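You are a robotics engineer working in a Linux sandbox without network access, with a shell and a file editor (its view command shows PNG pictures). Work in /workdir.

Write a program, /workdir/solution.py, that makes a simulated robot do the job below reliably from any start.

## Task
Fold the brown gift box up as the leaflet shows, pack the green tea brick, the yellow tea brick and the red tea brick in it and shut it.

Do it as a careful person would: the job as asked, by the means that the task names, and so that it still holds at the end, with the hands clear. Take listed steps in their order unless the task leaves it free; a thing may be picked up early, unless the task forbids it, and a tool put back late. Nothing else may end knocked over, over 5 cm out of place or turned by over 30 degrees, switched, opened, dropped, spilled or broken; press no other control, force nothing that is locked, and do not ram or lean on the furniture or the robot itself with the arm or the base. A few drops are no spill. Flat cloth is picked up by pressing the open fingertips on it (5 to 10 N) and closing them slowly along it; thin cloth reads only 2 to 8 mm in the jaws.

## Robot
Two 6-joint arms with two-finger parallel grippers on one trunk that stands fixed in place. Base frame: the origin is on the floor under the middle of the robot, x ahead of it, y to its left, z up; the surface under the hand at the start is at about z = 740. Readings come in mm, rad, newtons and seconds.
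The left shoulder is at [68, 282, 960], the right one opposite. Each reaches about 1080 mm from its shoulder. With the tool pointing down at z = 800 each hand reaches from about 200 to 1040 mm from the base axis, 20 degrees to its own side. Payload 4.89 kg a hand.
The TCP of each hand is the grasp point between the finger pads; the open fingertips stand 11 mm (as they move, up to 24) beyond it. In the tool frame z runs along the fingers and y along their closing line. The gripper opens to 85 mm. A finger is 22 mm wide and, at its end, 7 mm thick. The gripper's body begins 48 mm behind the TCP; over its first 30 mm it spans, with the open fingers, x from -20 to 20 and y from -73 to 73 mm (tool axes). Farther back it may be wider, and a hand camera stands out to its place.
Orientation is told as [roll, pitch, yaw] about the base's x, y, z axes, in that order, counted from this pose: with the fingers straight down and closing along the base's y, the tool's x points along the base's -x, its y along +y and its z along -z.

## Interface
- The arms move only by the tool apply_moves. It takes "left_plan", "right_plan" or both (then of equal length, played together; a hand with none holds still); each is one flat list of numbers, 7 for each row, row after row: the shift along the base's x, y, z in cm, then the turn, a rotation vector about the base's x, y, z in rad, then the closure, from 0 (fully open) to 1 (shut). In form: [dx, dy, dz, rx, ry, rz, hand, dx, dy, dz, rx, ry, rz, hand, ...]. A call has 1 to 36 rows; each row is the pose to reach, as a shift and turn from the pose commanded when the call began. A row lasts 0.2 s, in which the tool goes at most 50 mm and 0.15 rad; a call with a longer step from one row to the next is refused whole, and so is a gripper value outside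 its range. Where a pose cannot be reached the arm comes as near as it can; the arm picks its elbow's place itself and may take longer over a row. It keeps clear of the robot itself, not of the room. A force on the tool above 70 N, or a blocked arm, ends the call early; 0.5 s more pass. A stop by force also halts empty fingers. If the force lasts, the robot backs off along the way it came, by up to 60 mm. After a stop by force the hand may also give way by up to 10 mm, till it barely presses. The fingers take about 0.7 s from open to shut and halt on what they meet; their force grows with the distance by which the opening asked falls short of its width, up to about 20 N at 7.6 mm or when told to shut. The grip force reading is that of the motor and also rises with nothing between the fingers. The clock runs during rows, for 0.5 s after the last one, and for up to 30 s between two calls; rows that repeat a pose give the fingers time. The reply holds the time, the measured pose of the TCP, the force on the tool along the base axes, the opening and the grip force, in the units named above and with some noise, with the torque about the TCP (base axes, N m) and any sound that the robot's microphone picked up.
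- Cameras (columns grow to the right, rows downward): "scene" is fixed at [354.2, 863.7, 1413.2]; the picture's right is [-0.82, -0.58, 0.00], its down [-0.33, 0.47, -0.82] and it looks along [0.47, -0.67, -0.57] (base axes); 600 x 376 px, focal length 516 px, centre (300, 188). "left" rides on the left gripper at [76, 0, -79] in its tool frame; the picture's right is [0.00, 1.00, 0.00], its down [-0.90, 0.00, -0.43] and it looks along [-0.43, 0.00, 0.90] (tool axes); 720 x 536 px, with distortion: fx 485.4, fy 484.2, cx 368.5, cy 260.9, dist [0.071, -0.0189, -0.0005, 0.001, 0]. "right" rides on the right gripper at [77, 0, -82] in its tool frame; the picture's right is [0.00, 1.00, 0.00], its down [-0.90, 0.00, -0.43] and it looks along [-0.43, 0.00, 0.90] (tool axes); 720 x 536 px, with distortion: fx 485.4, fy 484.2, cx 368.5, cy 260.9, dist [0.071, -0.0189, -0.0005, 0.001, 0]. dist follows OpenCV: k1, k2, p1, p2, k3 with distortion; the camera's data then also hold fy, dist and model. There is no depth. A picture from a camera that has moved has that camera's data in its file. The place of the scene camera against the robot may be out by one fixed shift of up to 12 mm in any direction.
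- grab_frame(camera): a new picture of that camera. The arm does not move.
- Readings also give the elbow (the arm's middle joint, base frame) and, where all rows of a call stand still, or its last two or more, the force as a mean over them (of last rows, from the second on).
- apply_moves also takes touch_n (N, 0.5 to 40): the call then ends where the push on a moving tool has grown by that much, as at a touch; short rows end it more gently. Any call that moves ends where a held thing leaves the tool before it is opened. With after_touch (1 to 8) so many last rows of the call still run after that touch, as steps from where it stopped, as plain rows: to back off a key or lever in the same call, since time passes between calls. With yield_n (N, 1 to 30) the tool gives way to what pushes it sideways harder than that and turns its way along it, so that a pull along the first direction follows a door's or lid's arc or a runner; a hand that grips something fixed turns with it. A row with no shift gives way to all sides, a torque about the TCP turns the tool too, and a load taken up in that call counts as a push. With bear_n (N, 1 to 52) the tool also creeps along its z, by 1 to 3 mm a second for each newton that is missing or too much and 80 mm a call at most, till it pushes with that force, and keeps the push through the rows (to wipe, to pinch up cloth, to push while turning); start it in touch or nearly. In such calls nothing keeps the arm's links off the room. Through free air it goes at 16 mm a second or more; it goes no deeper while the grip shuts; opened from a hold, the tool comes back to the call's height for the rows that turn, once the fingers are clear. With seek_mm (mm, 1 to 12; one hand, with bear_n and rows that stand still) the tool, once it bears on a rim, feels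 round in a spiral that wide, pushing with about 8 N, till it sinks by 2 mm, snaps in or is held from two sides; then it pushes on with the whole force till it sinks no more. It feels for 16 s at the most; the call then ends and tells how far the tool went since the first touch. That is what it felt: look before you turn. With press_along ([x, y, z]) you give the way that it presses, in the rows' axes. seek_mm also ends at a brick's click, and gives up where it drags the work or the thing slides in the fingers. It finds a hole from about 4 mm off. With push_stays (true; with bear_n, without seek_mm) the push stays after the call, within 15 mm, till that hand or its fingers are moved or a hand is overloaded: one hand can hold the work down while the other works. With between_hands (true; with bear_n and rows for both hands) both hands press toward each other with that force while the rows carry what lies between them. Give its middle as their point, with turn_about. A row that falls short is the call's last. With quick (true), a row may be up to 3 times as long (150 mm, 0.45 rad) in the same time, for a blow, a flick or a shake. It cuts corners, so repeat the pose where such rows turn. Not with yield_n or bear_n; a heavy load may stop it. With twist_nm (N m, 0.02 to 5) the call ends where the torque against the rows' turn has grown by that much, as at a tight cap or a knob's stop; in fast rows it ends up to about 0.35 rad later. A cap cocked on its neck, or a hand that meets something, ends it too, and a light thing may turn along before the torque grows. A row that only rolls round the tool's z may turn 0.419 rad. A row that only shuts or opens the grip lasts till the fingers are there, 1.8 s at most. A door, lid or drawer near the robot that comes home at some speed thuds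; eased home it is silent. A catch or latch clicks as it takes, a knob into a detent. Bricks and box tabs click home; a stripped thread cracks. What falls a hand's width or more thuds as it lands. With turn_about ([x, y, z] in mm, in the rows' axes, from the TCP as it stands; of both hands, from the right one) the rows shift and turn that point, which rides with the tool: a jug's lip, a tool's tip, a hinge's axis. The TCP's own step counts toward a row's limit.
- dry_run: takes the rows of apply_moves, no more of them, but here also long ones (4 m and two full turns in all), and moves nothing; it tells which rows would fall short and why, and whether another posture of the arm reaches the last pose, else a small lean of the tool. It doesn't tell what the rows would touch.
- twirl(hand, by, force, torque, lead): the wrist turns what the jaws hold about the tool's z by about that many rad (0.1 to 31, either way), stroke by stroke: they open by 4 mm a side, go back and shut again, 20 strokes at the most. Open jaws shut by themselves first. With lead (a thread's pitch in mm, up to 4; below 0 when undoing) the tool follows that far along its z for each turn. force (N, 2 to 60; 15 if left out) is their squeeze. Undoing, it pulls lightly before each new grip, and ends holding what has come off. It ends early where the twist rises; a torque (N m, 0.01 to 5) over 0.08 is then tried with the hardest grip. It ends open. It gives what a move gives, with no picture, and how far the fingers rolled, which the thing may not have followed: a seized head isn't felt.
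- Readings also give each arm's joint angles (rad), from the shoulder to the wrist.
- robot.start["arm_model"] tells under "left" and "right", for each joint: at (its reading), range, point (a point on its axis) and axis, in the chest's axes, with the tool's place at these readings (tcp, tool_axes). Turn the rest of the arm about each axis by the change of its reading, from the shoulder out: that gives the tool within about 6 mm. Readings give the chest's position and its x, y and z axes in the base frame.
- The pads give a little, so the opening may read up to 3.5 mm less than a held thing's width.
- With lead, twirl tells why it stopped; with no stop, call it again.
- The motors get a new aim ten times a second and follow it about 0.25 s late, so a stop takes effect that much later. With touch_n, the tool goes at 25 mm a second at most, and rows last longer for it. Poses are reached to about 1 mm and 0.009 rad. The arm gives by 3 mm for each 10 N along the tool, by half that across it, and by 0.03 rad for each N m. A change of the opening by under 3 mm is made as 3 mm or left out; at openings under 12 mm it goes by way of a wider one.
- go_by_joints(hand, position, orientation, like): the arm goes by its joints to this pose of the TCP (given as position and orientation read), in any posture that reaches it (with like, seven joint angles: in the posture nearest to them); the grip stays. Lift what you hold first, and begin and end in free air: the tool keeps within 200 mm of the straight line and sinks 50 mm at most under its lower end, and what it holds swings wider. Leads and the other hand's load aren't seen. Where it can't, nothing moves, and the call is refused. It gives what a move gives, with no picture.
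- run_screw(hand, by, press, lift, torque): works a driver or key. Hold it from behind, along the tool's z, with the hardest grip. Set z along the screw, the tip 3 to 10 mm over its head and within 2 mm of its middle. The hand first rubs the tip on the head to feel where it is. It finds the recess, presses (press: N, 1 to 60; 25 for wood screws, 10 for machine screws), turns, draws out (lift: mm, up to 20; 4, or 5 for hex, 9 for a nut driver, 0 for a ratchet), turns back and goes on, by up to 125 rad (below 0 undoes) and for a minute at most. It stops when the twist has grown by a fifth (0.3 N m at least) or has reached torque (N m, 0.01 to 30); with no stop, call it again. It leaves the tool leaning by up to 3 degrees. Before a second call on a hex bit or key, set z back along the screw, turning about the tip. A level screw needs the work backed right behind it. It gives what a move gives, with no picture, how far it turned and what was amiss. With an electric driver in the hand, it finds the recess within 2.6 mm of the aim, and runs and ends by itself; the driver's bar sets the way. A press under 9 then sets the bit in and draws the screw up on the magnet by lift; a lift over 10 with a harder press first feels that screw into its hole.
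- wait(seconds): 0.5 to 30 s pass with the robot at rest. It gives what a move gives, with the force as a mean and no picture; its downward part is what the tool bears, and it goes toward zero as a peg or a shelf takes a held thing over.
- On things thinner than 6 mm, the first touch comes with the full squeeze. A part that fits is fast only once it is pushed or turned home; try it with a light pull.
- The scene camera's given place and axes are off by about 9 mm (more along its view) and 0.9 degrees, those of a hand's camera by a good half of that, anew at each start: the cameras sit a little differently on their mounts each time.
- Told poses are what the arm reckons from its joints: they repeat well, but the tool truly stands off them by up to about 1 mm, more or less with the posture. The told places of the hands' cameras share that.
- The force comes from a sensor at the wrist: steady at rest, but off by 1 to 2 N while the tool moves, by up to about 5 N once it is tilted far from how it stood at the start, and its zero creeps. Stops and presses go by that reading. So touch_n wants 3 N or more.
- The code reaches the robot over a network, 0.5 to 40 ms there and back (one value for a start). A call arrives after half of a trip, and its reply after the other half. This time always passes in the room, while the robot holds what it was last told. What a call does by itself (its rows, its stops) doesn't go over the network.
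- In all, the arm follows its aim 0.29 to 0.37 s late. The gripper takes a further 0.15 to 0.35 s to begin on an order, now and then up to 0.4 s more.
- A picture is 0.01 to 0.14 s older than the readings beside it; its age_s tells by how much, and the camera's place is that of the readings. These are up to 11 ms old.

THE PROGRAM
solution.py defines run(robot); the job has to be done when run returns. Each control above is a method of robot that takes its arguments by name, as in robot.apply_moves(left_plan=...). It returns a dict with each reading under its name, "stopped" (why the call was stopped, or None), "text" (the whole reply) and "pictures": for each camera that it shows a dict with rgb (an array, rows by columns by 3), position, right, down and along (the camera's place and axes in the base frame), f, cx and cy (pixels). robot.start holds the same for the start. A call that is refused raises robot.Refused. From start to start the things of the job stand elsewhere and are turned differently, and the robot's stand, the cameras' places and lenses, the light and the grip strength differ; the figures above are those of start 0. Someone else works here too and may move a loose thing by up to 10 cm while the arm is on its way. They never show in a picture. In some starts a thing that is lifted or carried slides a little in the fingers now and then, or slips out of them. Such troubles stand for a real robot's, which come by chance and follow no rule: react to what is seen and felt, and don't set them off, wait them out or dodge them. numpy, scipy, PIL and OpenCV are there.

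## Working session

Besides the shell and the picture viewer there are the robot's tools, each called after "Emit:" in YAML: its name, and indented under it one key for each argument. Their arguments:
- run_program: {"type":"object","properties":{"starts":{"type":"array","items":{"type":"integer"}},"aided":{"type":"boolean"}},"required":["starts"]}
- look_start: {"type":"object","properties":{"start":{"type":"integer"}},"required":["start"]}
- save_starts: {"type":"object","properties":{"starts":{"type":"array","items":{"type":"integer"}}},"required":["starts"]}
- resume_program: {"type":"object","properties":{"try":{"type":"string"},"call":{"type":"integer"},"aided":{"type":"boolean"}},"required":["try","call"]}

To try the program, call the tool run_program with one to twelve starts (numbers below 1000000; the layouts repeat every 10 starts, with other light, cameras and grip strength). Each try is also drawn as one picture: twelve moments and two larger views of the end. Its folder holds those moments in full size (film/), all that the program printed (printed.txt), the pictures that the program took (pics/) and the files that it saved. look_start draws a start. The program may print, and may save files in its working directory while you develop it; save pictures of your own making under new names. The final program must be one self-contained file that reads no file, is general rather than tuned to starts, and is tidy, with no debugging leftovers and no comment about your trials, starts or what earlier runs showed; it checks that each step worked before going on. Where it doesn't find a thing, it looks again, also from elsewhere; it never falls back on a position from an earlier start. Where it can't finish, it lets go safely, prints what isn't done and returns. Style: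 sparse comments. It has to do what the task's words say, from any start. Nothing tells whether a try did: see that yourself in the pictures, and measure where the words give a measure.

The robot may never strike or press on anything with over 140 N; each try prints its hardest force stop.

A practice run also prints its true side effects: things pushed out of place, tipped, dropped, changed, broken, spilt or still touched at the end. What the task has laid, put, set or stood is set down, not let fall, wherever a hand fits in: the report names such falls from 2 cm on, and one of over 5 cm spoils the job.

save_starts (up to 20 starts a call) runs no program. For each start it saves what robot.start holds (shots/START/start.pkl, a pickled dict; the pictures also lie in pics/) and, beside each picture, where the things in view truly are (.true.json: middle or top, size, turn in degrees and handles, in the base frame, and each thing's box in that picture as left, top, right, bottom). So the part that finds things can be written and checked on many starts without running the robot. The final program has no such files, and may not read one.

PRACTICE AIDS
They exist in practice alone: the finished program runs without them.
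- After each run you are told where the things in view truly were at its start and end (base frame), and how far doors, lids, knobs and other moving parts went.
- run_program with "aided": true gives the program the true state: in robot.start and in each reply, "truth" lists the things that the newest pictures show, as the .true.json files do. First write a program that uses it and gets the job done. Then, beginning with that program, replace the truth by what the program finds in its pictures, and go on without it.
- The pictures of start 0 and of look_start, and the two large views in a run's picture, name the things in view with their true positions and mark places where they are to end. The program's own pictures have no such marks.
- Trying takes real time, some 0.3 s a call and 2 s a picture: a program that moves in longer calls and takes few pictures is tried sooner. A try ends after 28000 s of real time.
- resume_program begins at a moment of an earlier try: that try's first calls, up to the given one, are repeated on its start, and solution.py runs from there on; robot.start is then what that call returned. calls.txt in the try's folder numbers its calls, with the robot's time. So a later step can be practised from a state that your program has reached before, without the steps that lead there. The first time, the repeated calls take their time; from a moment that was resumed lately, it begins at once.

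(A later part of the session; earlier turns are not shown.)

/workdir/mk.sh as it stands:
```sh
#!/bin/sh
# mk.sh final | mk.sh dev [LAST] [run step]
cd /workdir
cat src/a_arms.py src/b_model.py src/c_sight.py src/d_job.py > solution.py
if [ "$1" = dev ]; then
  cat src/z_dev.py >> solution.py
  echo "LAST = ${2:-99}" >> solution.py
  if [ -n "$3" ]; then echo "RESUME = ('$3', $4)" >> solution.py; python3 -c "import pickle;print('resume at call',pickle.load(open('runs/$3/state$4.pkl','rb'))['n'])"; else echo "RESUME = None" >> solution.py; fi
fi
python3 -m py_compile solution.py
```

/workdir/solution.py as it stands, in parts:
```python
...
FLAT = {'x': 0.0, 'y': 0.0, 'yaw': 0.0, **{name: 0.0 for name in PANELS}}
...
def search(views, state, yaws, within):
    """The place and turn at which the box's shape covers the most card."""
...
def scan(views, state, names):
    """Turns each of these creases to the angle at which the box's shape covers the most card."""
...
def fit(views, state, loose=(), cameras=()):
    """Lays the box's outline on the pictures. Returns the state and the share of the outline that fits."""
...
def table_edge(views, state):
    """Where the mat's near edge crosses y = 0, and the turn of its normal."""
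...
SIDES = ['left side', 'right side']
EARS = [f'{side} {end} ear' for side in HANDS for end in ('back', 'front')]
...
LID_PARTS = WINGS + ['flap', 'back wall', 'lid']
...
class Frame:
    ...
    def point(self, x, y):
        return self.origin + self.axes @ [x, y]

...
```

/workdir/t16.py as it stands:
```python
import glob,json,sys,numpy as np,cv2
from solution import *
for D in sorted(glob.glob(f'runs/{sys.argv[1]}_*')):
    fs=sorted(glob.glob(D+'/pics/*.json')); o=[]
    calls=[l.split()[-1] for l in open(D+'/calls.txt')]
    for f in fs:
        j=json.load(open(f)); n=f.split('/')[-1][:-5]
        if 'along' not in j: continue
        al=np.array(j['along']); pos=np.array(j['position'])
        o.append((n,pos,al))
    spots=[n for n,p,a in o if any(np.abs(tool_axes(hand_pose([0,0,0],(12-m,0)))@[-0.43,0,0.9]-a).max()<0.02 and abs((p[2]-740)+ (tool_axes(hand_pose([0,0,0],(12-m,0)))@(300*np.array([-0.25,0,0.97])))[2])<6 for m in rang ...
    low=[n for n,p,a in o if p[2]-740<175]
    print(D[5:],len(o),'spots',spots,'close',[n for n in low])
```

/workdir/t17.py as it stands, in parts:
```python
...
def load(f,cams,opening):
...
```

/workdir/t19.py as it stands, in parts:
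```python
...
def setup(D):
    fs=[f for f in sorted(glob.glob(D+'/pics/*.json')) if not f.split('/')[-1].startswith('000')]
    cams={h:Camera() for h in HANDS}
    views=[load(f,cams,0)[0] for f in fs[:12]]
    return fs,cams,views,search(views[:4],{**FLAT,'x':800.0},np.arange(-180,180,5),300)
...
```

```bash
cd /workdir; cmp solution.py my/final_053.py; cat > t22.py <<'E'
from t17 import *
from t19 import setup
D='runs/053_start3282'
fs,cams,views,blank=setup(D)
box,share=fit(views,blank,cameras=list(cams.values()))
edge=table_edge(views,box); edge=Frame((edge[0]-2,0),edge[1])
base={**FLAT,**{n:89 for n in SIDES+EARS},'front wall':90,'wall top':82,'inner wall':98,'left wing':91,'right wing':91,'yaw':edge.yaw-90}
base['x'],base['y']=edge.point(105,0)
pre=[f for f in fs if f.split('/')[-1][:3] in ('329','330')]
vs=[load(f,cams,0)[0] for f in pre]
b={**base,'back wall':46,'flap':60}; b=search(vs,b,b['yaw']+np.arange(-20,21,4),150); b,s=fit(vs,b,LID_PARTS); b,s=fit(vs,b,LID_PARTS)
print('before',s,{k:round(b[k],1) for k in ['x','y','yaw']+LID_PARTS})
for st in (base,b):
  st={**st,'back wall':88,'lid':92,'flap':88}
  for pair in (fs[-4:-2],fs[-2:]):
    vs=[load(pair[0],cams,0)[0],load(pair[1],cams,63)[0]]
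    c=search(vs,st,st['yaw']+np.arange(-20,21,4),150); L=['back wall','lid']
    c,s=fit(vs,c,L); d,t=fit(vs,scan(vs,c,['lid','back wall']),L)
    print(f"{s:.3f} {c['back wall']:.0f}+{c['lid']:.0f} | {t:.3f} {d['back wall']:.0f}+{d['lid']:.0f}")
E
echo old; python3 t22.py; sh mk.sh final; echo new; python3 t22.py; cp my/final_053.py solution.py
```

```text
old
before 0.9302832244008714 {'x': np.float64(680.7), 'y': np.float64(2.1), 'yaw': np.float64(-89.8), 'left wing': np.float64(94.2), 'right wing': np.float64(96.0), 'flap': np.float64(59.3), 'back wall': np.float64(44.7), 'lid': np.float64(2.6)}
0.770 83+87 | 0.772 83+87
0.908 83+95 | 0.912 83+96
0.772 83+87 | 0.770 83+87
0.787 83+87 | 0.908 83+95
new
before 1.0 {'x': np.float64(679.9), 'y': np.float64(0.7), 'yaw': np.float64(-89.7), 'left wing': np.float64(90.7), 'right wing': np.float64(94.7), 'flap': np.float64(60.6), 'back wall': np.float64(43.5), 'lid': np.float64(3.7)}
1.000 86+92 | 1.000 86+92
1.000 86+92 | 1.000 86+92
1.000 86+92 | 1.000 86+92
1.000 86+92 | 1.000 86+92
```

```bash
cd /workdir; sh mk.sh final; cmp solution.py my/final_054.py && echo ok; diff my/final_053.py solution.py
```

```text
ok
93a94
>         self.offset = {hand: np.zeros(2) for hand in HANDS}
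95a97,101
>     def correct(self, hand, offset):
>         """From now on the hand is taken to stand this far off its readings."""
>         self.pose[hand] = self.pose[hand] + np.r_[offset - self.offset[hand], np.zeros(5)]
>         self.offset[hand] = offset
> 
112c118
<         tip = self.reply[hand + '_position'] - up * tip_length(opening) - [0, 0, TABLE]
---
>         tip = self.reply[hand + '_position'] - up * tip_length(opening) + np.r_[self.offset[hand], -TABLE]
327c333
<     """What is learnt about a hand's camera: how it sits on its mount, and its colour cast."""
---
>     """What is learnt about a hand's camera: how it sits on its mount, its arm's offset in x and y, its colour cast."""
330a337
>         self.offset = np.zeros(2)
381c388
<         return self.place + mount[:3] @ self.axes, turn(mount[3:]) @ self.axes
---
>         return self.place + mount[:3] @ self.axes + np.r_[self.camera.offset, 0], turn(mount[3:]) @ self.axes
543,544c550,551
<     first = np.r_[[state[n] for n in names], np.zeros(6 * len(cameras) + 1)]
<     doubt = np.r_[[50] * 3, [6] * len(loose), [2, 2, 2, 0.25, 0.25, 0.25] * len(cameras), 0.2]
---
>     first = np.r_[[state[n] for n in names], np.zeros(8 * len(cameras) + 1)]
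>     doubt = np.r_[[50] * 3, [6] * len(loose), [2, 2, 2, 0.25, 0.25, 0.25, 0.3, 0.3] * len(cameras), 0.2]
548,549c555,556
<         for i, camera in enumerate(cameras):
<             camera.mount = values[len(names) + 6 * i:][:6].copy()
---
>         for camera, learnt in zip(cameras, values[len(names):-1].reshape(-1, 8).copy()):
>             camera.mount, camera.offset = learnt[:6], learnt[6:]
674a682,683
>                 for hand, camera in self.cameras.items():
>                     self.arms.correct(hand, camera.offset)
739c748
<         return bare > 0.06 * sum(int(cover.sum()) for cover in covers)
---
>         return bare > 0.1 * sum(int(cover.sum()) for cover in covers)
```

Emit:
run_program:
  starts: [200,311,422,533,644,755,866,977,1088,1199]
  aided: false

```text
start 200: the program ran to its end; ended at 913 s after 299 calls; force stops 0; side effects: none; picture: runs/056_start200/film.png
truly, at the start (base frame, mm): brown gift box middle [776.0, 100.0, 741.0], turned -113.0 degrees; tea brick middle [710.0, -158.0, 749.0], turned -48.0 degrees; brown gift box inside top [778.0, 99.0, 743.0], turned -113.0 degrees; tea brick middle [834.0, -204.0, 749.0], turned 38.0 degrees; tea brick middle [638.0, 356.0, 749.0], turned 41.0 degrees; brown gift box left front ear middle [737.0, 235.0, 741.0], turned to -0.0 degrees (shut 90.0, open 0.0); brown gift box right front ear middle [651.0, 35.0, 741.0], turned to -0.0 degrees (shut 90.0, open 0.0); brown gift box inner wall middle [649.0, 154.0, 741.0], turned to 0.0 degrees (shut 90.0, open 0.0); brown gift box wall top middle [673.0, 144.0, 741.0], turned to -0.0 degrees (shut 90.0, open 0.0); brown gift box right side middle [733.0, 0.0, 741.0], turned to 0.0 degrees (shut 90.0, open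 0.0); brown gift box front wall middle [696.0, 134.0, 741.0], turned to -0.0 degrees (shut 90.0, open 0.0); brown gift box left side middle [819.0, 200.0, 741.0], turned to 0.0 degrees (shut 90.0, open 0.0); brown gift box right back ear middle [813.0, -34.0, 741.0], turned to 0.0 degrees (shut 90.0, open 0.0); brown gift box left back ear middle [898.0, 166.0, 741.0], turned to 0.0 degrees (shut 90.0, open 0.0)
truly, at the end (base frame, mm): brown gift box middle [680.0, 3.0, 741.0], turned 180.0 degrees; brown gift box inside top [680.0, 1.0, 743.0], turned 180.0 degrees; brown gift box wall top middle [680.0, 64.0, 787.0], turned to 87.4 degrees (shut 90.0, open 0.0); brown gift box right front ear middle [622.0, 64.0, 764.0], turned to 89.6 degrees (shut 90.0, open 0.0); brown gift box front wall middle [680.0, 67.0, 764.0], turned to 89.3 degrees (shut 90.0, open 0.0); brown gift box back wall middle [680.0, -63.0, 764.0], turned to 87.2 degrees (shut 90.0, open 0.0); brown gift box inner wall middle [680.0, 60.0, 765.0], turned to 91.7 degrees (shut 90.0, open 0.0); brown gift box lid flap middle [680.0, 55.0, 769.0], turned to 86.8 degrees (shut 90.0, open 0.0)
truly, parts that move: brown gift box left front ear turns from 90 (shut) to 0 (open) degrees: -0 at the start, -45.6 to 139.5 on the way, 89.6 at the end; brown gift box right front ear turns from 90 (shut) to 0 (open) degrees: -0 at the start, -51.6 to 139.6 on the way, 89.6 at the end; brown gift box inner wall turns from 90 (shut) to 0 (open) degrees: 0 at the start, 0 to 109.3 on the way, 91.7 at the end; brown gift box wall top turns from 90 (shut) to 0 (open) degrees: -0 at the start, -0 to 99.1 on the way, 87.4 at the end; brown gift box right side turns from 90 (shut) to 0 (open) degrees: 0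 at the start, 0 to 152.3 on the way, 90.5 at the end; brown gift box front wall turns from 90 (shut) to 0 (open) degrees: -0 at the start, -0.1 to 91.2 on the way, 89.3 at the end; brown gift box left side turns from 90 (shut) to 0 (open) degrees: 0 at the start, 0 to 150.7 on the way, 89.9 at the end; brown gift box right back ear turns from 90 (shut) to 0 (open) degrees: 0 at the start, -51.5 to 149.2 on the way, 89.4 at the end
The box is folded, packed and shut.

start 311: the program ran to its end; ended at 973 s after 322 calls; force stops 0; side effects: none; picture: runs/056_start311/film.png
truly, at the start (base frame, mm): brown gift box middle [766.0, -71.0, 741.0], turned -62.0 degrees; tea brick middle [890.0, -291.0, 749.0], turned 43.0 degrees; brown gift box inside top [768.0, -70.0, 743.0], turned -62.0 degrees; tea brick middle [1066.0, -199.0, 749.0], turned -117.0 degrees; tea brick middle [855.0, 220.0, 749.0], turned 92.0 degrees; brown gift box left back ear middle [791.0, 66.0, 741.0], turned to 0.0 degrees (shut 90.0, open 0.0); brown gift box left lid wing middle [871.0, 97.0, 741.0], turned to 0.0 degrees (shut 90.0, open 0.0); brown gift box inner wall middle [644.0, -135.0, 741.0], turned to -0.0 degrees (shut 90.0, open 0.0); brown gift box left side middle [715.0, 26.0, 741.0], turned to 0.0 degrees (shut 90.0, open 0.0); brown gift box right front ear middle [739.0, -209.0, 741.0], turned to -0.0 degrees (shut 90.0, open 0.0); brown gift box wall top middle [667.0, -124.0, 741.0], turned to -0.0 degrees (shut 90.0, open 0.0); brown gift box front wall middle [690.0, -111.0, 741.0], turned to -0.0 degrees (shut 90.0, open 0.0); brown gift box left front ear middle [636.0, -16.0, 741.0], turned to -0.0 degrees (shut 90.0, open 0.0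); brown gift box back wall middle [843.0, -30.0, 741.0], turned to -0.0 degrees (shut 90.0, open 0.0); brown gift box right side middle [817.0, -167.0, 741.0], turned to 0.0 degrees (shut 90.0, open 0.0); brown gift box lid middle [915.0, 8.0, 741.0], turned to -0.0 degrees (shut 90.0, open 0.0)
truly, at the end (base frame, mm): brown gift box middle [731.0, 3.0, 741.0], turned 180.0 degrees; brown gift box right front ear middle [673.0, 64.0, 764.0], turned to 89.6 degrees (shut 90.0, open 0.0); brown gift box wall top middle [731.0, 64.0, 787.0], turned to 89.7 degrees (shut 90.0, open 0.0); brown gift box front wall middle [731.0, 67.0, 764.0], turned to 89.3 degrees (shut 90.0, open 0.0); brown gift box back wall middle [731.0, -62.0, 764.0], turned to 87.2 degrees (shut 90.0, open 0.0); brown gift box inner wall middle [731.0, 60.0, 764.0], turned to 89.4 degrees (shut 90.0, open 0.0); brown gift box lid flap middle [731.0, 56.0, 768.0], turned to 86.6 degrees (shut 90.0, open 0.0)
truly, parts that move: brown gift box left back ear turns from 90 (shut) to 0 (open) degrees: 0 at the start, -36.7 to 148.7 on the way, 89.3 at the end; brown gift box left lid wing turns from 90 (shut) to 0 (open) degrees: 0 at the start, 0 to 151 on the way, 89.5 at the end; brown gift box inner wall turns from 90 (shut) to 0 (open) degrees: -0 at the start, -0 to 109.6 on the way, 89.4 at the end; brown gift box left side turns from 90 (shut) to 0 (open) degrees: 0 at the start, 0 to 148.5 on the way, 89.9 at the end; brown gift box right front ear turns from 90 (shut) to 0 (open) degrees: -0 at the start, -36.5 to 139.6 on the way, 89.6 at the end; brown gift box wall top turns from 90 (shut) to 0 (open) degrees: -0 at the start, -0 to 99 on the way, 89.7 at the end; brown gift box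 front wall turns from 90 (shut) to 0 (open) degrees: -0 at the start, -0.1 to 92.3 on the way, 89.3 at the end; brown gift box left front ear turns from 90 (shut) to 0 (open) degrees: -0 at the start, -36.7 to 140.5 on the way, 89.6 at the end
The box is folded, packed and shut.

start 422: the program ran to its end; ended at 952 s after 310 calls; force stops 0; side effects: none; picture: runs/056_start422/film.png
truly, at the start (base frame, mm): brown gift box middle [828.0, 2.0, 741.0], turned 4.0 degrees; tea brick middle [796.0, -297.0, 749.0], turned -111.0 degrees; brown gift box inside top [828.0, 3.0, 743.0], turned 4.0 degrees; tea brick middle [626.0, -77.0, 749.0], turned 127.0 degrees; tea brick middle [840.0, 342.0, 749.0], turned -61.0 degrees; brown gift box inner wall middle [838.0, -136.0, 741.0], turned to 0.0 degrees (shut 90.0, open 0.0); brown gift box left front ear middle [726.0, -96.0, 741.0], turned to -0.0 degrees (shut 90.0, open 0.0); brown gift box wall top middle [836.0, -111.0, 741.0], turned to -0.0 degrees (shut 90.0, open 0.0); brown gift box left lid wing middle [716.0, 164.0, 741.0], turned to 0.0 degrees (shut 90.0, open 0.0); brown gift box front wall middle [834.0, -85.0, 741.0], turned to -0.0 degrees (shut 90.0, open 0.0); brown gift box left back ear middle [713.0, 79.0, 741.0], turned to 0.0 degrees (shut 90.0, open 0.0); brown gift box lid flap middle [809.0, 246.0, 741.0], turned to 0.0 degrees (shut 90.0, open 0.0); brown gift box lid middle [815.0, 169.0, 741.0], turned to -0.0 degrees (shut 90.0, open 0.0); brown gift box left side middle [719.0, -7.0, 741.0], turned to 0.0 degrees (shut 90.0, open 0.0); brown gift box back wall middle [821.0, 88.0, 741.0], turned to -0.0 degrees (shut 90.0, open 0.0); brown gift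 box right front ear middle [943.0, -79.0, 741.0], turned to -0.0 degrees (shut 90.0, open 0.0)
truly, at the end (base frame, mm): brown gift box middle [682.0, 2.0, 741.0], turned -180.0 degrees; brown gift box wall top middle [682.0, 63.0, 787.0], turned to 90.5 degrees (shut 90.0, open 0.0); brown gift box right front ear middle [624.0, 62.0, 764.0], turned to 89.6 degrees (shut 90.0, open 0.0); brown gift box front wall middle [682.0, 66.0, 764.0], turned to 89.3 degrees (shut 90.0, open 0.0); brown gift box back wall middle [682.0, -64.0, 764.0], turned to 87.2 degrees (shut 90.0, open 0.0); brown gift box inner wall middle [682.0, 59.0, 764.0], turned to 88.6 degrees (shut 90.0, open 0.0); brown gift box lid flap middle [682.0, 54.0, 768.0], turned to 86.6 degrees (shut 90.0, open 0.0)
truly, parts that move: brown gift box inner wall turns from 90 (shut) to 0 (open) degrees: 0 at the start, 0 to 109.3 on the way, 88.6 at the end; brown gift box left front ear turns from 90 (shut) to 0 (open) degrees: -0 at the start, -40.1 to 140.5 on the way, 89.6 at the end; brown gift box wall top turns from 90 (shut) to 0 (open) degrees: -0 at the start, -0 to 98.9 on the way, 90.5 at the end; brown gift box left lid wing turns from 90 (shut) to 0 (open) degrees: 0 at the start, 0 to 152.3 on the way, 90.1 at the end; brown gift box front wall turns from 90 (shut) to 0 (open) degrees: -0 at the start, -0.1 to 92 on the way, 89.3 at the end; brown gift box left back ear turns from 90 (shut) to 0 (open) degrees: 0 at the start, -40.1 to 148.3 on the way, 89.4 at the end; brown gift box lid flap turns from 90 (shut) to 0 (open) degrees: 0 at the start, 0 to 102.6 on the way, 86.6 at the end; brown gift box lid turns from 90 (shut) to 0 (open) degrees: -0 at the start, -1.3 to 92.8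 on the way, 92.8 at the end
The box is folded, packed and shut.

start 533: the program ran to its end; ended at 904 s after 292 calls; force stops 0; side effects: none; picture: runs/056_start533/film.png
truly, at the start (base frame, mm): brown gift box middle [765.0, -35.0, 741.0], turned -103.0 degrees; tea brick middle [724.0, -254.0, 749.0], turned 126.0 degrees; brown gift box inside top [767.0, -35.0, 743.0], turned -103.0 degrees; tea brick middle [1018.0, -207.0, 749.0], turned -94.0 degrees; tea brick middle [838.0, 320.0, 749.0], turned 35.0 degrees; brown gift box right front ear middle [654.0, -121.0, 741.0], turned to -0.0 degrees (shut 90.0, open 0.0); brown gift box right side middle [741.0, -141.0, 741.0], turned to 0.0 degrees (shut 90.0, open 0.0); brown gift box left front ear middle [702.0, 91.0, 741.0], turned to -0.0 degrees (shut 90.0, open 0.0); brown gift box inner wall middle [631.0, -4.0, 741.0], turned to -0.0 degrees (shut 90.0, open 0.0); brown gift box wall top middle [655.0, -10.0, 741.0], turned to -0.0 degrees (shut 90.0, open 0.0); brown gift box right back ear middle [826.0, -160.0, 741.0], turned to 0.0 degrees (shut 90.0, open 0.0); brown gift box front wall middle [681.0, -16.0, 741.0], turned to -0.0 degrees (shut 90.0, open 0.0); brown gift box left side middle [789.0, 72.0, 741.0], turned to 0.0 degrees (shut 90.0, open 0.0); brown gift box right lid wing middle [911.0, -168.0, 741.0], turned to 0.0 degrees (shut 90.0, open 0.0); brown gift box back wall middle [850.0, -54.0, 741.0], turned to -0.0 degrees (shut 90.0, open 0.0); brown gift box left back ear middle [873.0, 53.0, 741.0], turned to 0.0 degrees (shut 90.0, open 0.0)
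truly, at the end (base frame, mm): brown gift box middle [731.0, 2.0, 741.0], turned 180.0 degrees; brown gift box right front ear middle [673.0, 63.0, 764.0], turned to 89.6 degrees (shut 90.0, open 0.0); brown gift box wall top middle [731.0, 63.0, 786.0], turned to 90.7 degrees (shut 90.0, open 0.0); brown gift box front wall middle [731.0, 66.0, 764.0], turned to 89.3 degrees (shut 90.0, open 0.0); brown gift box back wall middle [731.0, -63.0, 764.0], turned to 87.2 degrees (shut 90.0, open 0.0); brown gift box inner wall middle [731.0, 59.0, 764.0], turned to 88.4 degrees (shut 90.0, open 0.0); brown gift box lid flap middle [731.0, 55.0, 768.0], turned to 86.6 degrees (shut 90.0, open 0.0)
truly, parts that move: brown gift box right front ear turns from 90 (shut) to 0 (open) degrees: -0 at the start, -39.5 to 139.2 on the way, 89.6 at the end; brown gift box right side turns from 90 (shut) to 0 (open) degrees: 0 at the start, 0 to 149.1 on the way, 89.9 at the end; brown gift box left front ear turns from 90 (shut) to 0 (open) degrees: -0 at the start, -42.9 to 140.9 on the way, 89.6 at the end; brown gift box inner wall turns from 90 (shut) to 0 (open) degrees: -0 at the start, -0 to 108.7 on the way, 88.4 at the end; brown gift box wall top turns from 90 (shut) to 0 (open) degrees: -0 at the start, -0 to 99.1 on the way, 90.7 at the end; brown gift box right back ear turns from 90 (shut) to 0 (open) degrees: 0 at the start, -39.5 to 150.6 on the way, 89.4 at the end; brown gift box front wall turns from 90 (shut) to 0 (open) degrees: -0 at the start, -0 to 91.9 on the way, 89.3 at the end; brown gift box left side turns from 90 (shut) to 0 (open) degrees: 0 at the start, 0 to 150 on the way, 89.9 at the end
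The box is folded, packed and shut.

start 644: the program ran to its end; ended at 939 s after 320 calls; force stops 0; side effects: none; picture: runs/056_start644/film.png
truly, at the start (base frame, mm): brown gift box middle [773.0, 18.0, 741.0], turned -108.0 degrees; tea brick middle [724.0, -216.0, 749.0], turned 74.0 degrees; brown gift box inside top [775.0, 17.0, 743.0], turned -108.0 degrees; tea brick middle [841.0, -227.0, 749.0], turned -44.0 degrees; tea brick middle [848.0, 279.0, 749.0], turned 22.0 degrees; brown gift box right front ear middle [655.0, -59.0, 741.0], turned to -0.0 degrees (shut 90.0, open 0.0); brown gift box right side middle [740.0, -86.0, 741.0], turned to 0.0 degrees (shut 90.0, open 0.0); brown gift box inner wall middle [641.0, 59.0, 741.0], turned to -0.0 degrees (shut 90.0, open 0.0); brown gift box left front ear middle [721.0, 149.0, 741.0], turned to -0.0 degrees (shut 90.0, open 0.0); brown gift box wall top middle [666.0, 52.0, 741.0], turned to -0.0 degrees (shut 90.0, open 0.0); brown gift box front wall middle [690.0, 44.0, 741.0], turned to -0.0 degrees (shut 90.0, open 0.0); brown gift box right back ear middle [822.0, -112.0, 741.0], turned to 0.0 degrees (shut 90.0, open 0.0); brown gift box left side middle [806.0, 122.0, 741.0], turned to 0.0 degrees (shut 90.0, open 0.0)
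truly, at the end (base frame, mm): brown gift box middle [731.0, 4.0, 741.0], turned 180.0 degrees; brown gift box right front ear middle [673.0, 65.0, 764.0], turned to 89.6 degrees (shut 90.0, open 0.0); brown gift box wall top middle [731.0, 65.0, 787.0], turned to 90.4 degrees (shut 90.0, open 0.0); brown gift box front wall middle [731.0, 69.0, 764.0], turned to 89.3 degrees (shut 90.0, open 0.0); brown gift box inner wall middle [731.0, 61.0, 764.0], turned to 88.7 degrees (shut 90.0, open 0.0); brown gift box back wall middle [731.0, -61.0, 764.0], turned to 87.2 degrees (shut 90.0, open 0.0); brown gift box lid flap middle [731.0, 57.0, 768.0], turned to 86.6 degrees (shut 90.0, open 0.0)
truly, parts that move: brown gift box right front ear turns from 90 (shut) to 0 (open) degrees: -0 at the start, -44.3 to 140.4 on the way, 89.6 at the end; brown gift box right side turns from 90 (shut) to 0 (open) degrees: 0 at the start, 0 to 150.3 on the way, 89.9 at the end; brown gift box inner wall turns from 90 (shut) to 0 (open) degrees: -0 at the start, -0 to 109.1 on the way, 88.7 at the end; brown gift box left front ear turns from 90 (shut) to 0 (open) degrees: -0 at the start, -37.6 to 139.8 on the way, 89.6 at the end; brown gift box wall top turns from 90 (shut) to 0 (open) degrees: -0 at the start, -0 to 98.7 on the way, 90.4 at the end; brown gift box front wall turns from 90 (shut) to 0 (open) degrees: -0 at the start, -0.1 to 91.6 on the way, 89.3 at the end; brown gift box right back ear turns from 90 (shut) to 0 (open) degrees: 0 at the start, -44.3 to 150.2 on the way, 89.4 at the end; brown gift box left side turns from 90 (shut) to 0 (open) degrees: 0 at the start, 0 to 148.7 on the way, 89.9 at the end
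The box is folded, packed and shut.

start 755: the program ran to its end; ended at 928 s after 304 calls; force stops 0; side effects: none; picture: runs/056_start755/film.png
truly, at the start (base frame, mm): brown gift box middle [783.0, 4.0, 741.0], turned -89.0 degrees; tea brick middle [670.0, -258.0, 749.0], turned 114.0 degrees; brown gift box inside top [785.0, 4.0, 743.0], turned -89.0 degrees; tea brick middle [838.0, -243.0, 749.0], turned 85.0 degrees; tea brick middle [839.0, 238.0, 749.0], turned -21.0 degrees; brown gift box left front ear middle [692.0, 111.0, 741.0], turned to -0.0 degrees (shut 90.0, open 0.0); brown gift box left side middle [781.0, 113.0, 741.0], turned to 0.0 degrees (shut 90.0, open 0.0); brown gift box inner wall middle [645.0, 1.0, 741.0], turned to 0.0 degrees (shut 90.0, open 0.0); brown gift box wall top middle [670.0, 2.0, 741.0], turned to -0.0 degrees (shut 90.0, open 0.0); brown gift box front wall middle [696.0, 2.0, 741.0], turned to -0.0 degrees (shut 90.0, open 0.0); brown gift box right front ear middle [696.0, -107.0, 741.0], turned to -0.0 degrees (shut 90.0, open 0.0); brown gift box left back ear middle [867.0, 114.0, 741.0], turned to 0.0 degrees (shut 90.0, open 0.0); brown gift box right side middle [785.0, -105.0, 741.0], turned to 0.0 degrees (shut 90.0, open 0.0); brown gift box back wall middle [870.0, 6.0, 741.0], turned to -0.0 degrees (shut 90.0, open 0.0); brown gift box left lid wing middle [952.0, 106.0, 741.0], turned to 0.0 degrees (shut 90.0, open 0.0); brown gift box right back ear middle [871.0, -103.0, 741.0], turned to 0.0 degrees (shut 90.0, open 0.0)
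truly, at the end (base frame, mm): brown gift box middle [681.0, 2.0, 741.0], turned -180.0 degrees; brown gift box wall top middle [681.0, 63.0, 787.0], turned to 90.5 degrees (shut 90.0, open 0.0); brown gift box right front ear middle [623.0, 63.0, 764.0], turned to 89.6 degrees (shut 90.0, open 0.0); brown gift box front wall middle [681.0, 67.0, 764.0], turned to 89.3 degrees (shut 90.0, open 0.0); brown gift box back wall middle [681.0, -63.0, 764.0], turned to 87.2 degrees (shut 90.0, open 0.0); brown gift box inner wall middle [681.0, 60.0, 764.0], turned to 88.6 degrees (shut 90.0, open 0.0); brown gift box lid flap middle [681.0, 55.0, 768.0], turned to 86.6 degrees (shut 90.0, open 0.0)
truly, parts that move: brown gift box left front ear turns from 90 (shut) to 0 (open) degrees: -0 at the start, -44.9 to 140.4 on the way, 89.6 at the end; brown gift box left side turns from 90 (shut) to 0 (open) degrees: 0 at the start, 0 to 150.5 on the way, 89.9 at the end; brown gift box inner wall turns from 90 (shut) to 0 (open) degrees: 0 at the start, 0 to 100.6 on the way, 88.6 at the end; brown gift box wall top turns from 90 (shut) to 0 (open) degrees: -0 at the start, -0 to 99 on the way, 90.5 at the end; brown gift box front wall turns from 90 (shut) to 0 (open) degrees: -0 at the start, -0.1 to 91.2 on the way, 89.3 at the end; brown gift box right front ear turns from 90 (shut) to 0 (open) degrees: -0 at the start, -48.9 to 139.7 on the way, 89.6 at the end; brown gift box left back ear turns from 90 (shut) to 0 (open) degrees: 0 at the start, -44.9 to 148.9 on the way, 89.3 at the end; brown gift box right side turns from 90 (shut) to 0 (open) degrees: 0 at the start, 0 to 151.6 on the way, 90.3 at the end
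The box is folded, packed and shut.

start 866: the program ran to its end; ended at 1159 s after 394 calls; force stops 0; side effects: none; picture: runs/056_start866/film.png
truly, at the start (base frame, mm): brown gift box middle [846.0, 55.0, 741.0], turned 59.0 degrees; tea brick middle [735.0, -181.0, 749.0], turned -124.0 degrees; brown gift box inside top [845.0, 56.0, 743.0], turned 59.0 degrees; tea brick middle [932.0, -279.0, 749.0], turned 35.0 degrees; tea brick middle [912.0, 314.0, 749.0], turned 12.0 degrees; brown gift box lid flap middle [637.0, 183.0, 741.0], turned to -0.0 degrees (shut 90.0, open 0.0); brown gift box left side middle [789.0, -38.0, 741.0], turned to 0.0 degrees (shut 90.0, open 0.0); brown gift box left back ear middle [716.0, 7.0, 741.0], turned to 0.0 degrees (shut 90.0, open 0.0); brown gift box right lid wing middle [752.0, 229.0, 741.0], turned to 0.0 degrees (shut 90.0, open 0.0); brown gift box lid middle [703.0, 143.0, 741.0], turned to -0.0 degrees (shut 90.0, open 0.0); brown gift box left front ear middle [865.0, -84.0, 741.0], turned to -0.0 degrees (shut 90.0, open 0.0); brown gift box left lid wing middle [649.0, 60.0, 741.0], turned to 0.0 degrees (shut 90.0, open 0.0); brown gift box back wall middle [772.0, 101.0, 741.0], turned to -0.0 degrees (shut 90.0, open 0.0); brown gift box right back ear middle [829.0, 193.0, 741.0], turned to 0.0 degrees (shut 90.0, open 0.0)
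truly, at the end (base frame, mm): brown gift box middle [785.0, 24.0, 741.0], turned -179.0 degrees; brown gift box right front ear middle [727.0, 85.0, 764.0], turned to 89.6 degrees (shut 90.0, open 0.0); brown gift box wall top middle [785.0, 85.0, 786.0], turned to 94.4 degrees (shut 90.0, open 0.0); brown gift box front wall middle [785.0, 89.0, 764.0], turned to 89.4 degrees (shut 90.0, open 0.0)
truly, parts that move: brown gift box lid flap turns from 90 (shut) to 0 (open) degrees: -0 at the start, -0 to 128.8 on the way, 86.4 at the end; brown gift box left side turns from 90 (shut) to 0 (open) degrees: 0 at the start, 0 to 148.7 on the way, 89.8 at the end; brown gift box left back ear turns from 90 (shut) to 0 (open) degrees: 0 at the start, -37.8 to 148.2 on the way, 89.4 at the end; brown gift box right lid wing turns from 90 (shut) to 0 (open) degrees: 0 at the start, 0 to 151.8 on the way, 88.5 at the end; brown gift box lid turns from 90 (shut) to 0 (open) degrees: -0 at the start, -1.3 to 93.1 on the way, 93.1 at the end; brown gift box left front ear turns from 90 (shut) to 0 (open) degrees: -0 at the start, -37.9 to 142.1 on the way, 89.6 at the end; brown gift box left lid wing turns from 90 (shut) to 0 (open) degrees: 0 at the start, 0 to 150.1 on the way, 87.6 at the end; brown gift box back wall turns from 90 (shut) to 0 (open) degrees: -0 at the start, -0.4 to 90.6 on the way, 87.2 at the end
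The box is folded, packed and shut.

start 977: the program ran to its end; ended at 933 s after 314 calls; force stops 0; side effects: none; picture: runs/056_start977/film.png
truly, at the start (base frame, mm): brown gift box middle [774.0, 102.0, 741.0], turned -159.0 degrees; tea brick middle [736.0, -190.0, 749.0], turned 12.0 degrees; brown gift box inside top [775.0, 101.0, 743.0], turned -159.0 degrees; tea brick middle [811.0, -279.0, 749.0], turned 98.0 degrees; tea brick middle [908.0, 383.0, 749.0], turned 78.0 degrees; brown gift box inner wall middle [725.0, 231.0, 741.0], turned to 0.0 degrees (shut 90.0, open 0.0); brown gift box right lid wing middle [742.0, -93.0, 741.0], turned to 0.0 degrees (shut 90.0, open 0.0); brown gift box wall top middle [734.0, 208.0, 741.0], turned to -0.0 degrees (shut 90.0, open 0.0); brown gift box front wall middle [744.0, 183.0, 741.0], turned to -0.0 degrees (shut 90.0, open 0.0); brown gift box right back ear middle [703.0, -17.0, 741.0], turned to 0.0 degrees (shut 90.0, open 0.0); brown gift box left front ear middle [845.0, 224.0, 741.0], turned to -0.0 degrees (shut 90.0, open 0.0); brown gift box right front ear middle [641.0, 147.0, 741.0], turned to -0.0 degrees (shut 90.0, open 0.0); brown gift box lid flap middle [861.0, -127.0, 741.0], turned to 0.0 degrees (shut 90.0, open 0.0); brown gift box lid middle [833.0, -55.0, 741.0], turned to -0.0 degrees (shut 90.0, open 0.0); brown gift box right side middle [672.0, 64.0, 741.0], turned to 0.0 degrees (shut 90.0, open 0.0); brown gift box back wall middle [805.0, 21.0, 741.0], turned to -0.0 degrees (shut 90.0, open 0.0)
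truly, at the end (base frame, mm): brown gift box middle [678.0, 10.0, 741.0], turned 178.0 degrees; brown gift box wall top middle [680.0, 71.0, 786.0], turned to 90.7 degrees (shut 90.0, open 0.0); brown gift box right front ear middle [622.0, 72.0, 764.0], turned to 89.6 degrees (shut 90.0, open 0.0); brown gift box front wall middle [680.0, 74.0, 764.0], turned to 89.3 degrees (shut 90.0, open 0.0); brown gift box inner wall middle [680.0, 67.0, 764.0], turned to 88.4 degrees (shut 90.0, open 0.0); brown gift box lid flap middle [680.0, 63.0, 768.0], turned to 86.6 degrees (shut 90.0, open 0.0); brown gift box back wall middle [676.0, -55.0, 764.0], turned to 87.2 degrees (shut 90.0, open 0.0)
truly, parts that move: brown gift box inner wall turns from 90 (shut) to 0 (open) degrees: 0 at the start, 0 to 108.7 on the way, 88.4 at the end; brown gift box right lid wing turns from 90 (shut) to 0 (open) degrees: 0 at the start, 0 to 151.6 on the way, 89.6 at the end; brown gift box wall top turns from 90 (shut) to 0 (open) degrees: -0 at the start, -0 to 99.1 on the way, 90.7 at the end; brown gift box front wall turns from 90 (shut) to 0 (open) degrees: -0 at the start, -0.1 to 92 on the way, 89.3 at the end; brown gift box right back ear turns from 90 (shut) to 0 (open) degrees: 0 at the start, -42.9 to 149.5 on the way, 89.4 at the end; brown gift box left front ear turns from 90 (shut) to 0 (open) degrees: -0 at the start, -40.9 to 142 on the way, 89.6 at the end; brown gift box right front ear turns from 90 (shut) to 0 (open) degrees: -0 at the start, -43 to 139.7 on the way, 89.6 at the end; brown gift box lid flap turns from 90 (shut) to 0 (open) degrees: 0 at the start, 0 to 100.8 on the way, 86.6 at the end
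The box is folded, packed and shut.

start 1088: the program ran to its end; ended at 924 s after 303 calls; force stops 0; side effects: none; picture: runs/056_start1088/film.png
truly, at the start (base frame, mm): brown gift box middle [764.0, 79.0, 741.0], turned -50.0 degrees; tea brick middle [852.0, -215.0, 749.0], turned -41.0 degrees; brown gift box inside top [766.0, 80.0, 743.0], turned -50.0 degrees; tea brick middle [933.0, -74.0, 749.0], turned -119.0 degrees; tea brick middle [755.0, 339.0, 749.0], turned 171.0 degrees; brown gift box inner wall middle [659.0, -10.0, 741.0], turned to 0.0 degrees (shut 90.0, open 0.0); brown gift box wall top middle [678.0, 6.0, 741.0], turned to -0.0 degrees (shut 90.0, open 0.0); brown gift box left back ear middle [760.0, 218.0, 741.0], turned to 0.0 degrees (shut 90.0, open 0.0); brown gift box right front ear middle [766.0, -62.0, 741.0], turned to -0.0 degrees (shut 90.0, open 0.0); brown gift box left lid wing middle [831.0, 265.0, 741.0], turned to 0.0 degrees (shut 90.0, open 0.0); brown gift box front wall middle [698.0, 23.0, 741.0], turned to -0.0 degrees (shut 90.0, open 0.0); brown gift box left side middle [694.0, 162.0, 741.0], turned to 0.0 degrees (shut 90.0, open 0.0); brown gift box left front ear middle [626.0, 105.0, 741.0], turned to -0.0 degrees (shut 90.0, open 0.0); brown gift box right side middle [835.0, -4.0, 741.0], turned to 0.0 degrees (shut 90.0, open 0.0); brown gift box back wall middle [831.0, 135.0, 741.0], turned to -0.0 degrees (shut 90.0, open 0.0); brown gift box lid middle [893.0, 188.0, 741.0], turned to -0.0 degrees (shut 90.0, open 0.0)
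truly, at the end (base frame, mm): brown gift box middle [679.0, 5.0, 741.0], turned 180.0 degrees; brown gift box wall top middle [680.0, 66.0, 786.0], turned to 90.7 degrees (shut 90.0, open 0.0); brown gift box right front ear middle [622.0, 66.0, 764.0], turned to 89.6 degrees (shut 90.0, open 0.0); brown gift box front wall middle [680.0, 69.0, 764.0], turned to 89.3 degrees (shut 90.0, open 0.0); brown gift box inner wall middle [680.0, 62.0, 764.0], turned to 88.4 degrees (shut 90.0, open 0.0); brown gift box back wall middle [679.0, -61.0, 764.0], turned to 87.2 degrees (shut 90.0, open 0.0); brown gift box lid flap middle [680.0, 57.0, 768.0], turned to 86.6 degrees (shut 90.0, open 0.0)
truly, parts that move: brown gift box inner wall turns from 90 (shut) to 0 (open) degrees: 0 at the start, 0 to 105 on the way, 88.4 at the end; brown gift box wall top turns from 90 (shut) to 0 (open) degrees: -0 at the start, -0 to 93.8 on the way, 90.7 at the end; brown gift box left back ear turns from 90 (shut) to 0 (open) degrees: 0 at the start, -42 to 148.8 on the way, 89.4 at the end; brown gift box right front ear turns from 90 (shut) to 0 (open) degrees: -0 at the start, -46.9 to 139.9 on the way, 89.6 at the end; brown gift box left lid wing turns from 90 (shut) to 0 (open) degrees: 0 at the start, 0 to 151.8 on the way, 89.7 at the end; brown gift box front wall turns from 90 (shut) to 0 (open) degrees: -0 at the start, -0.1 to 91.5 on the way, 89.3 at the end; brown gift box left side turns from 90 (shut) to 0 (open) degrees: 0 at the start, 0 to 149.8 on the way, 89.9 at the end; brown gift box left front ear turns from 90 (shut) to 0 (open) degrees: -0 at the start, -42 to 140.7 on the way, 89.6 at the end
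The box is folded, packed and shut.

start 1199: the program ran to its end; ended at 948 s after 328 calls; force stops 0; side effects: none; picture: runs/056_start1199/film.png
truly, at the start (base frame, mm): brown gift box middle [735.0, 63.0, 741.0], turned -81.0 degrees; tea brick middle [749.0, -157.0, 749.0], turned -157.0 degrees; brown gift box inside top [737.0, 64.0, 743.0], turned -81.0 degrees; tea brick middle [831.0, -337.0, 749.0], turned -20.0 degrees; tea brick middle [761.0, 317.0, 749.0], turned 127.0 degrees; brown gift box left front ear middle [630.0, 157.0, 741.0], turned to -0.0 degrees (shut 90.0, open 0.0); brown gift box left side middle [718.0, 171.0, 741.0], turned to 0.0 degrees (shut 90.0, open 0.0); brown gift box left back ear middle [803.0, 185.0, 741.0], turned to 0.0 degrees (shut 90.0, open 0.0); brown gift box front wall middle [650.0, 50.0, 741.0], turned to -0.0 degrees (shut 90.0, open 0.0); brown gift box wall top middle [624.0, 46.0, 741.0], turned to -0.0 degrees (shut 90.0, open 0.0); brown gift box inner wall middle [599.0, 41.0, 741.0], turned to -0.0 degrees (shut 90.0, open 0.0); brown gift box left lid wing middle [889.0, 188.0, 741.0], turned to 0.0 degrees (shut 90.0, open 0.0); brown gift box back wall middle [821.0, 77.0, 741.0], turned to -0.0 degrees (shut 90.0, open 0.0); brown gift box right front ear middle [665.0, -58.0, 741.0], turned to -0.0 degrees (shut 90.0, open 0.0); brown gift box right side middle [753.0, -44.0, 741.0], turned to 0.0 degrees (shut 90.0, open 0.0); brown gift box lid middle [902.0, 90.0, 741.0], turned to -0.0 degrees (shut 90.0, open 0.0)
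truly, at the end (base frame, mm): brown gift box middle [683.0, 4.0, 741.0], turned -180.0 degrees; brown gift box wall top middle [683.0, 65.0, 787.0], turned to 88.9 degrees (shut 90.0, open 0.0); brown gift box right front ear middle [625.0, 65.0, 764.0], turned to 89.6 degrees (shut 90.0, open 0.0); brown gift box front wall middle [683.0, 68.0, 764.0], turned to 89.3 degrees (shut 90.0, open 0.0); brown gift box inner wall middle [683.0, 61.0, 764.0], turned to 90.2 degrees (shut 90.0, open 0.0); brown gift box back wall middle [683.0, -61.0, 764.0], turned to 87.2 degrees (shut 90.0, open 0.0); brown gift box lid flap middle [683.0, 57.0, 768.0], turned to 86.7 degrees (shut 90.0, open 0.0)
truly, parts that move: brown gift box left front ear turns from 90 (shut) to 0 (open) degrees: -0 at the start, -42 to 142.5 on the way, 89.6 at the end; brown gift box left side turns from 90 (shut) to 0 (open) degrees: 0 at the start, 0 to 149.7 on the way, 89.9 at the end; brown gift box left back ear turns from 90 (shut) to 0 (open) degrees: 0 at the start, -41.9 to 148.2 on the way, 89.4 at the end; brown gift box front wall turns from 90 (shut) to 0 (open) degrees: -0 at the start, -0.1 to 91.8 on the way, 89.3 at the end; brown gift box wall top turns from 90 (shut) to 0 (open) degrees: -0 at the start, -0 to 98.9 on the way, 88.9 at the end; brown gift box inner wall turns from 90 (shut) to 0 (open) degrees: -0 at the start, -0 to 108.9 on the way, 90.2 at the end; brown gift box left lid wing turns from 90 (shut) to 0 (open) degrees: 0 at the start, 0 to 151.9 on the way, 90 at the end; brown gift box back wall turns from 90 (shut) to 0 (open) degrees: -0 at the start, -0.4 to 90.6 on the way, 87.2 at the end
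The box is folded, packed and shut.
```

```bash
cd /workdir; python3 t16.py 056; python3 - <<'E'
import glob,numpy as np,cv2
from PIL import Image
rows=[]
Ds=sorted(glob.glob('runs/056_*'),key=lambda d:int(d.split('start')[1]))
T=[]
for D in Ds:
    fs=sorted(glob.glob(D+'/pics/*.png'))[-3:]
    for f in (fs[0],fs[1]):
        im=np.array(Image.open(f).convert('RGB'))[0:400,90:630]
        im=cv2.resize(im,(324,240),interpolation=cv2.INTER_AREA).copy()
        cv2.putText(im,D.split('start')[1]+' '+f.split('/')[-1][:-4],(3,14),0,0.5,(255,255,255),1); T.append(im)
Image.fromarray(np.vstack([np.hstack(T[k:k+4]) for k in range(0,20,4)])).save('my/e056.png')
E
```

```text
056_start1088 67 spots [] close ['035_right', '049_right', '064_left', '075_left', '077_right', '087_left', '088_right', '098_left', '099_right', '269_right', '276_right', '291_right', '298_right', '313_left', '318_left']
056_start1199 75 spots ['289_right', '329_left'] close ['035_right', '049_left', '061_left', '062_right', '072_left', '073_right', '083_left', '084_right', '258_right', '265_right', '280_right', '306_right', '321_left', '344_left']
056_start200 68 spots ['039_right'] close ['035_right', '044_right', '058_right', '070_left', '071_right', '081_left', '082_right', '092_left', '093_right', '264_right', '271_right', '286_right', '293_right', '308_left', '313_left']
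056_start311 72 spots ['074_left'] close ['035_right', '047_right', '049_right', '064_left', '089_left', '090_right', '100_left', '101_right', '111_left', '112_right', '121_left', '122_right', '291_right', '298_right', '313_right', '320_right', '339_left']
056_start422 73 spots [] close ['035_right', '048_left', '049_right', '062_right', '074_left', '075_right', '085_left', '086_right', '096_left', '097_right', '107_left', '108_right', '277_right', '284_right', '299_right', '306_right', '321_left', '326_left']
056_start533 65 spots [] close ['035_right', '049_right', '061_left', '062_right', '072_left', '073_right', '083_left', '084_right', '257_right', '264_right', '279_right', '287_right', '301_left', '306_left']
056_start644 72 spots ['299_right'] close ['035_right', '049_right', '063_left', '075_left', '076_right', '086_left', '087_right', '097_left', '098_right', '269_right', '276_right', '291_right', '316_right', '331_left', '336_left']
056_start755 67 spots ['073_left'] close ['035_right', '049_right', '063_left', '076_left', '077_right', '087_left', '088_right', '098_left', '099_right', '270_right', '277_right', '292_right', '299_right', '318_left']
056_start866 96 spots ['330_right', '333_right', '342_right'] close ['035_right', '049_left', '061_left', '062_right', '073_left', '074_right', '084_left', '085_right', '096_left', '097_right', '106_left', '107_right', '117_left', '118_right', '127_left', '128_right', '137_left', '138_right', '304_right', '312_right', '326_right', '371_right', '386_left', '391_left']
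056_start977 74 spots ['280_right', '283_right', '293_right'] close ['035_right', '047_left', '048_right', '059_left', '060_right', '070_left', '071_right', '081_left', '082_right', '255_right', '262_right', '277_right', '309_right', '324_left', '329_left']
```

View /workdir/my/e056.png

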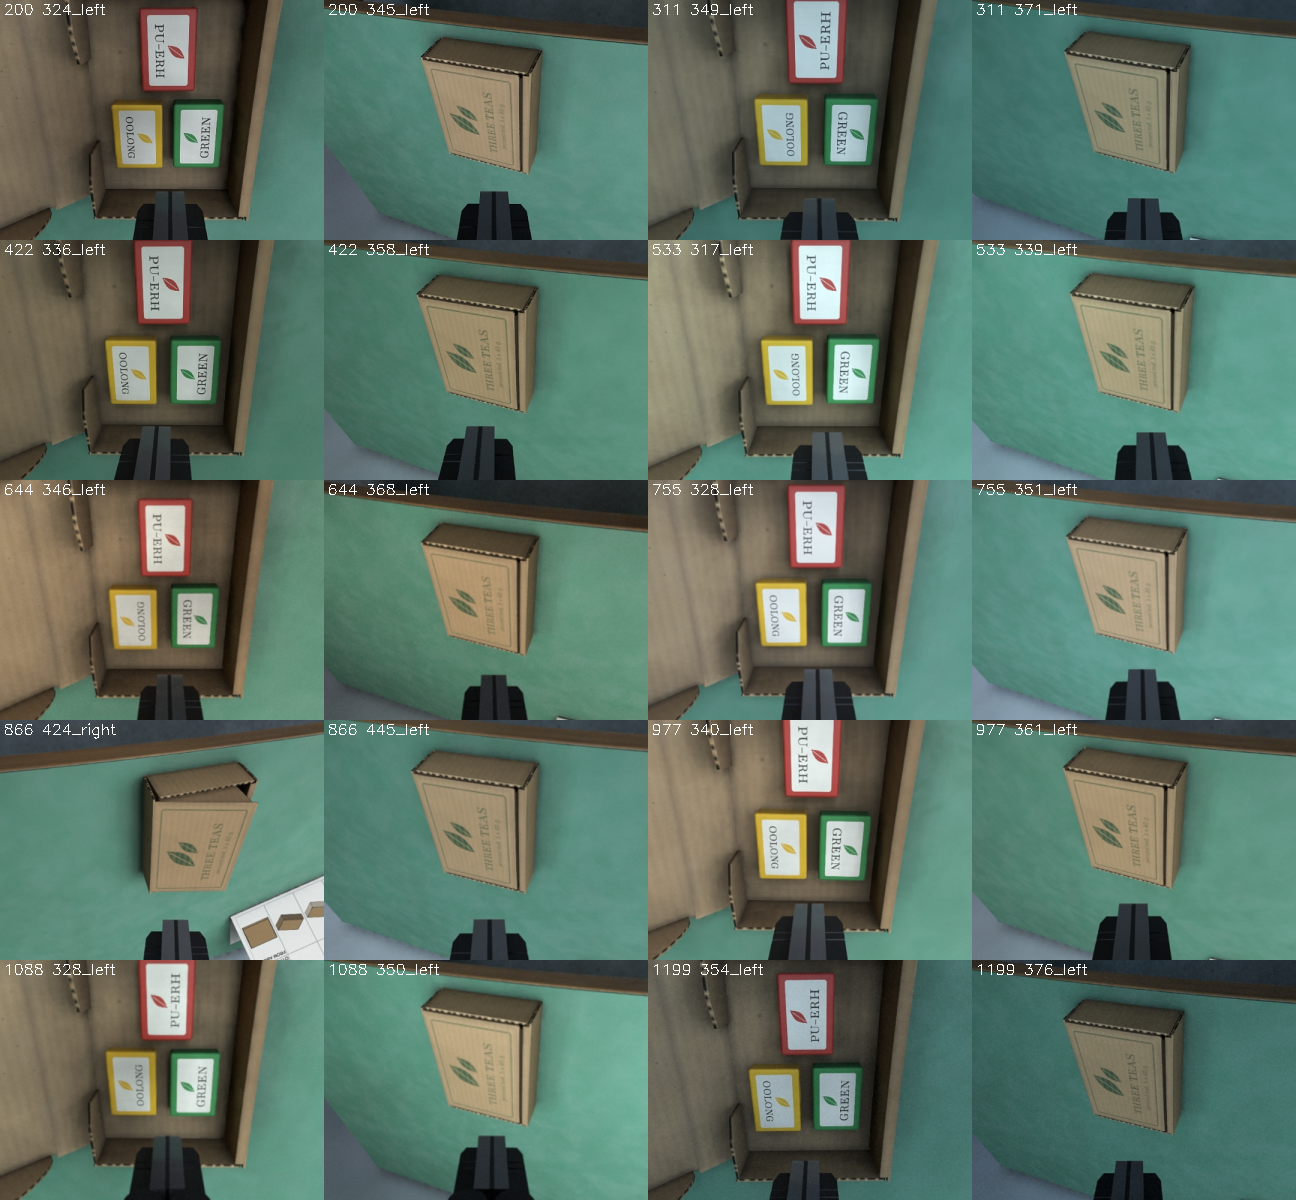

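```bash
cd /workdir; D=runs/056_start866; ls $D/pics/*.png | tail -34 | sed 's/.*\///;s/.png//' | tr '\n' ' '; echo; ls $D/film; tail -48 $D/calls.txt | awk '{printf "%s:%s:%s ",$1,$2,substr($4,1,1)}'; python3 - <<'E'
import glob,numpy as np,cv2
from PIL import Image
fs=sorted(glob.glob('runs/056_start866/pics/*.png'))[-7:]
T=[]
for f in fs[:6]:
    im=np.array(Image.open(f).convert('RGB'))[0:420,90:630].copy()
    im=cv2.resize(im,(450,350),interpolation=cv2.INTER_AREA)
    cv2.putText(im,f.split('/')[-1][:-4],(3,14),0,0.5,(255,255,255),1); T.append(im)
Image.fromarray(np.vstack([np.hstack(T[k:k+3]) for k in (0,3)])).save('my/e866.png')
E
```

```text
289_right 299_left 300_right 302_right 304_right 312_right 318_left 319_right 322_left 324_right 326_right 330_right 333_right 342_right 344_left 345_right 356_left 357_right 360_left 362_right 371_right 378_left 379_right 382_left 384_left 386_left 391_left 397_left 398_right 402_left 423_left 424_right 445_left 446_right 
00_0s.png
01_41s.png
02_71s.png
03_115s.png
04_170s.png
05_244s.png
06_337s.png
07_488s.png
08_690s.png
09_901s.png
10_998s.png
11_1159s.png
347:992.7:g 348:992.8:g 349:995.8:a 350:998.5:a 351:998.5:g 352:1004.5:a 353:1006.2:a 354:1010.5:a 355:1016.1:a 356:1019.0:a 357:1020.9:a 358:1022.4:a 359:1024.7:a 360:1028.6:a 361:1030.0:a 362:1031.3:a 363:1032.4:a 364:1036.3:a 365:1038.6:a 366:1041.0:a 367:1042.7:a 368:1068.2:w 369:1070.1:a 370:1076.7:a 371:1076.7:g 372:1076.8:g 373:1082.9:a 374:1084.6:a 375:1089.8:a 376:1095.5:a 377:1098.3:a 378:1100.2:a 379:1101.7:a 380:1104.9:a 381:1108.8:a 382:1110.3:a 383:1111.6:a 384:1112.7:a 385:1116.5:a 386:1118.8:a 387:1120.3:a 388:1122.0:a 389:1147.5:w 390:1149.4:a 391:1155.3:a 392:1155.3:g 393:1155.5:g 394:1158.9:a 
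```

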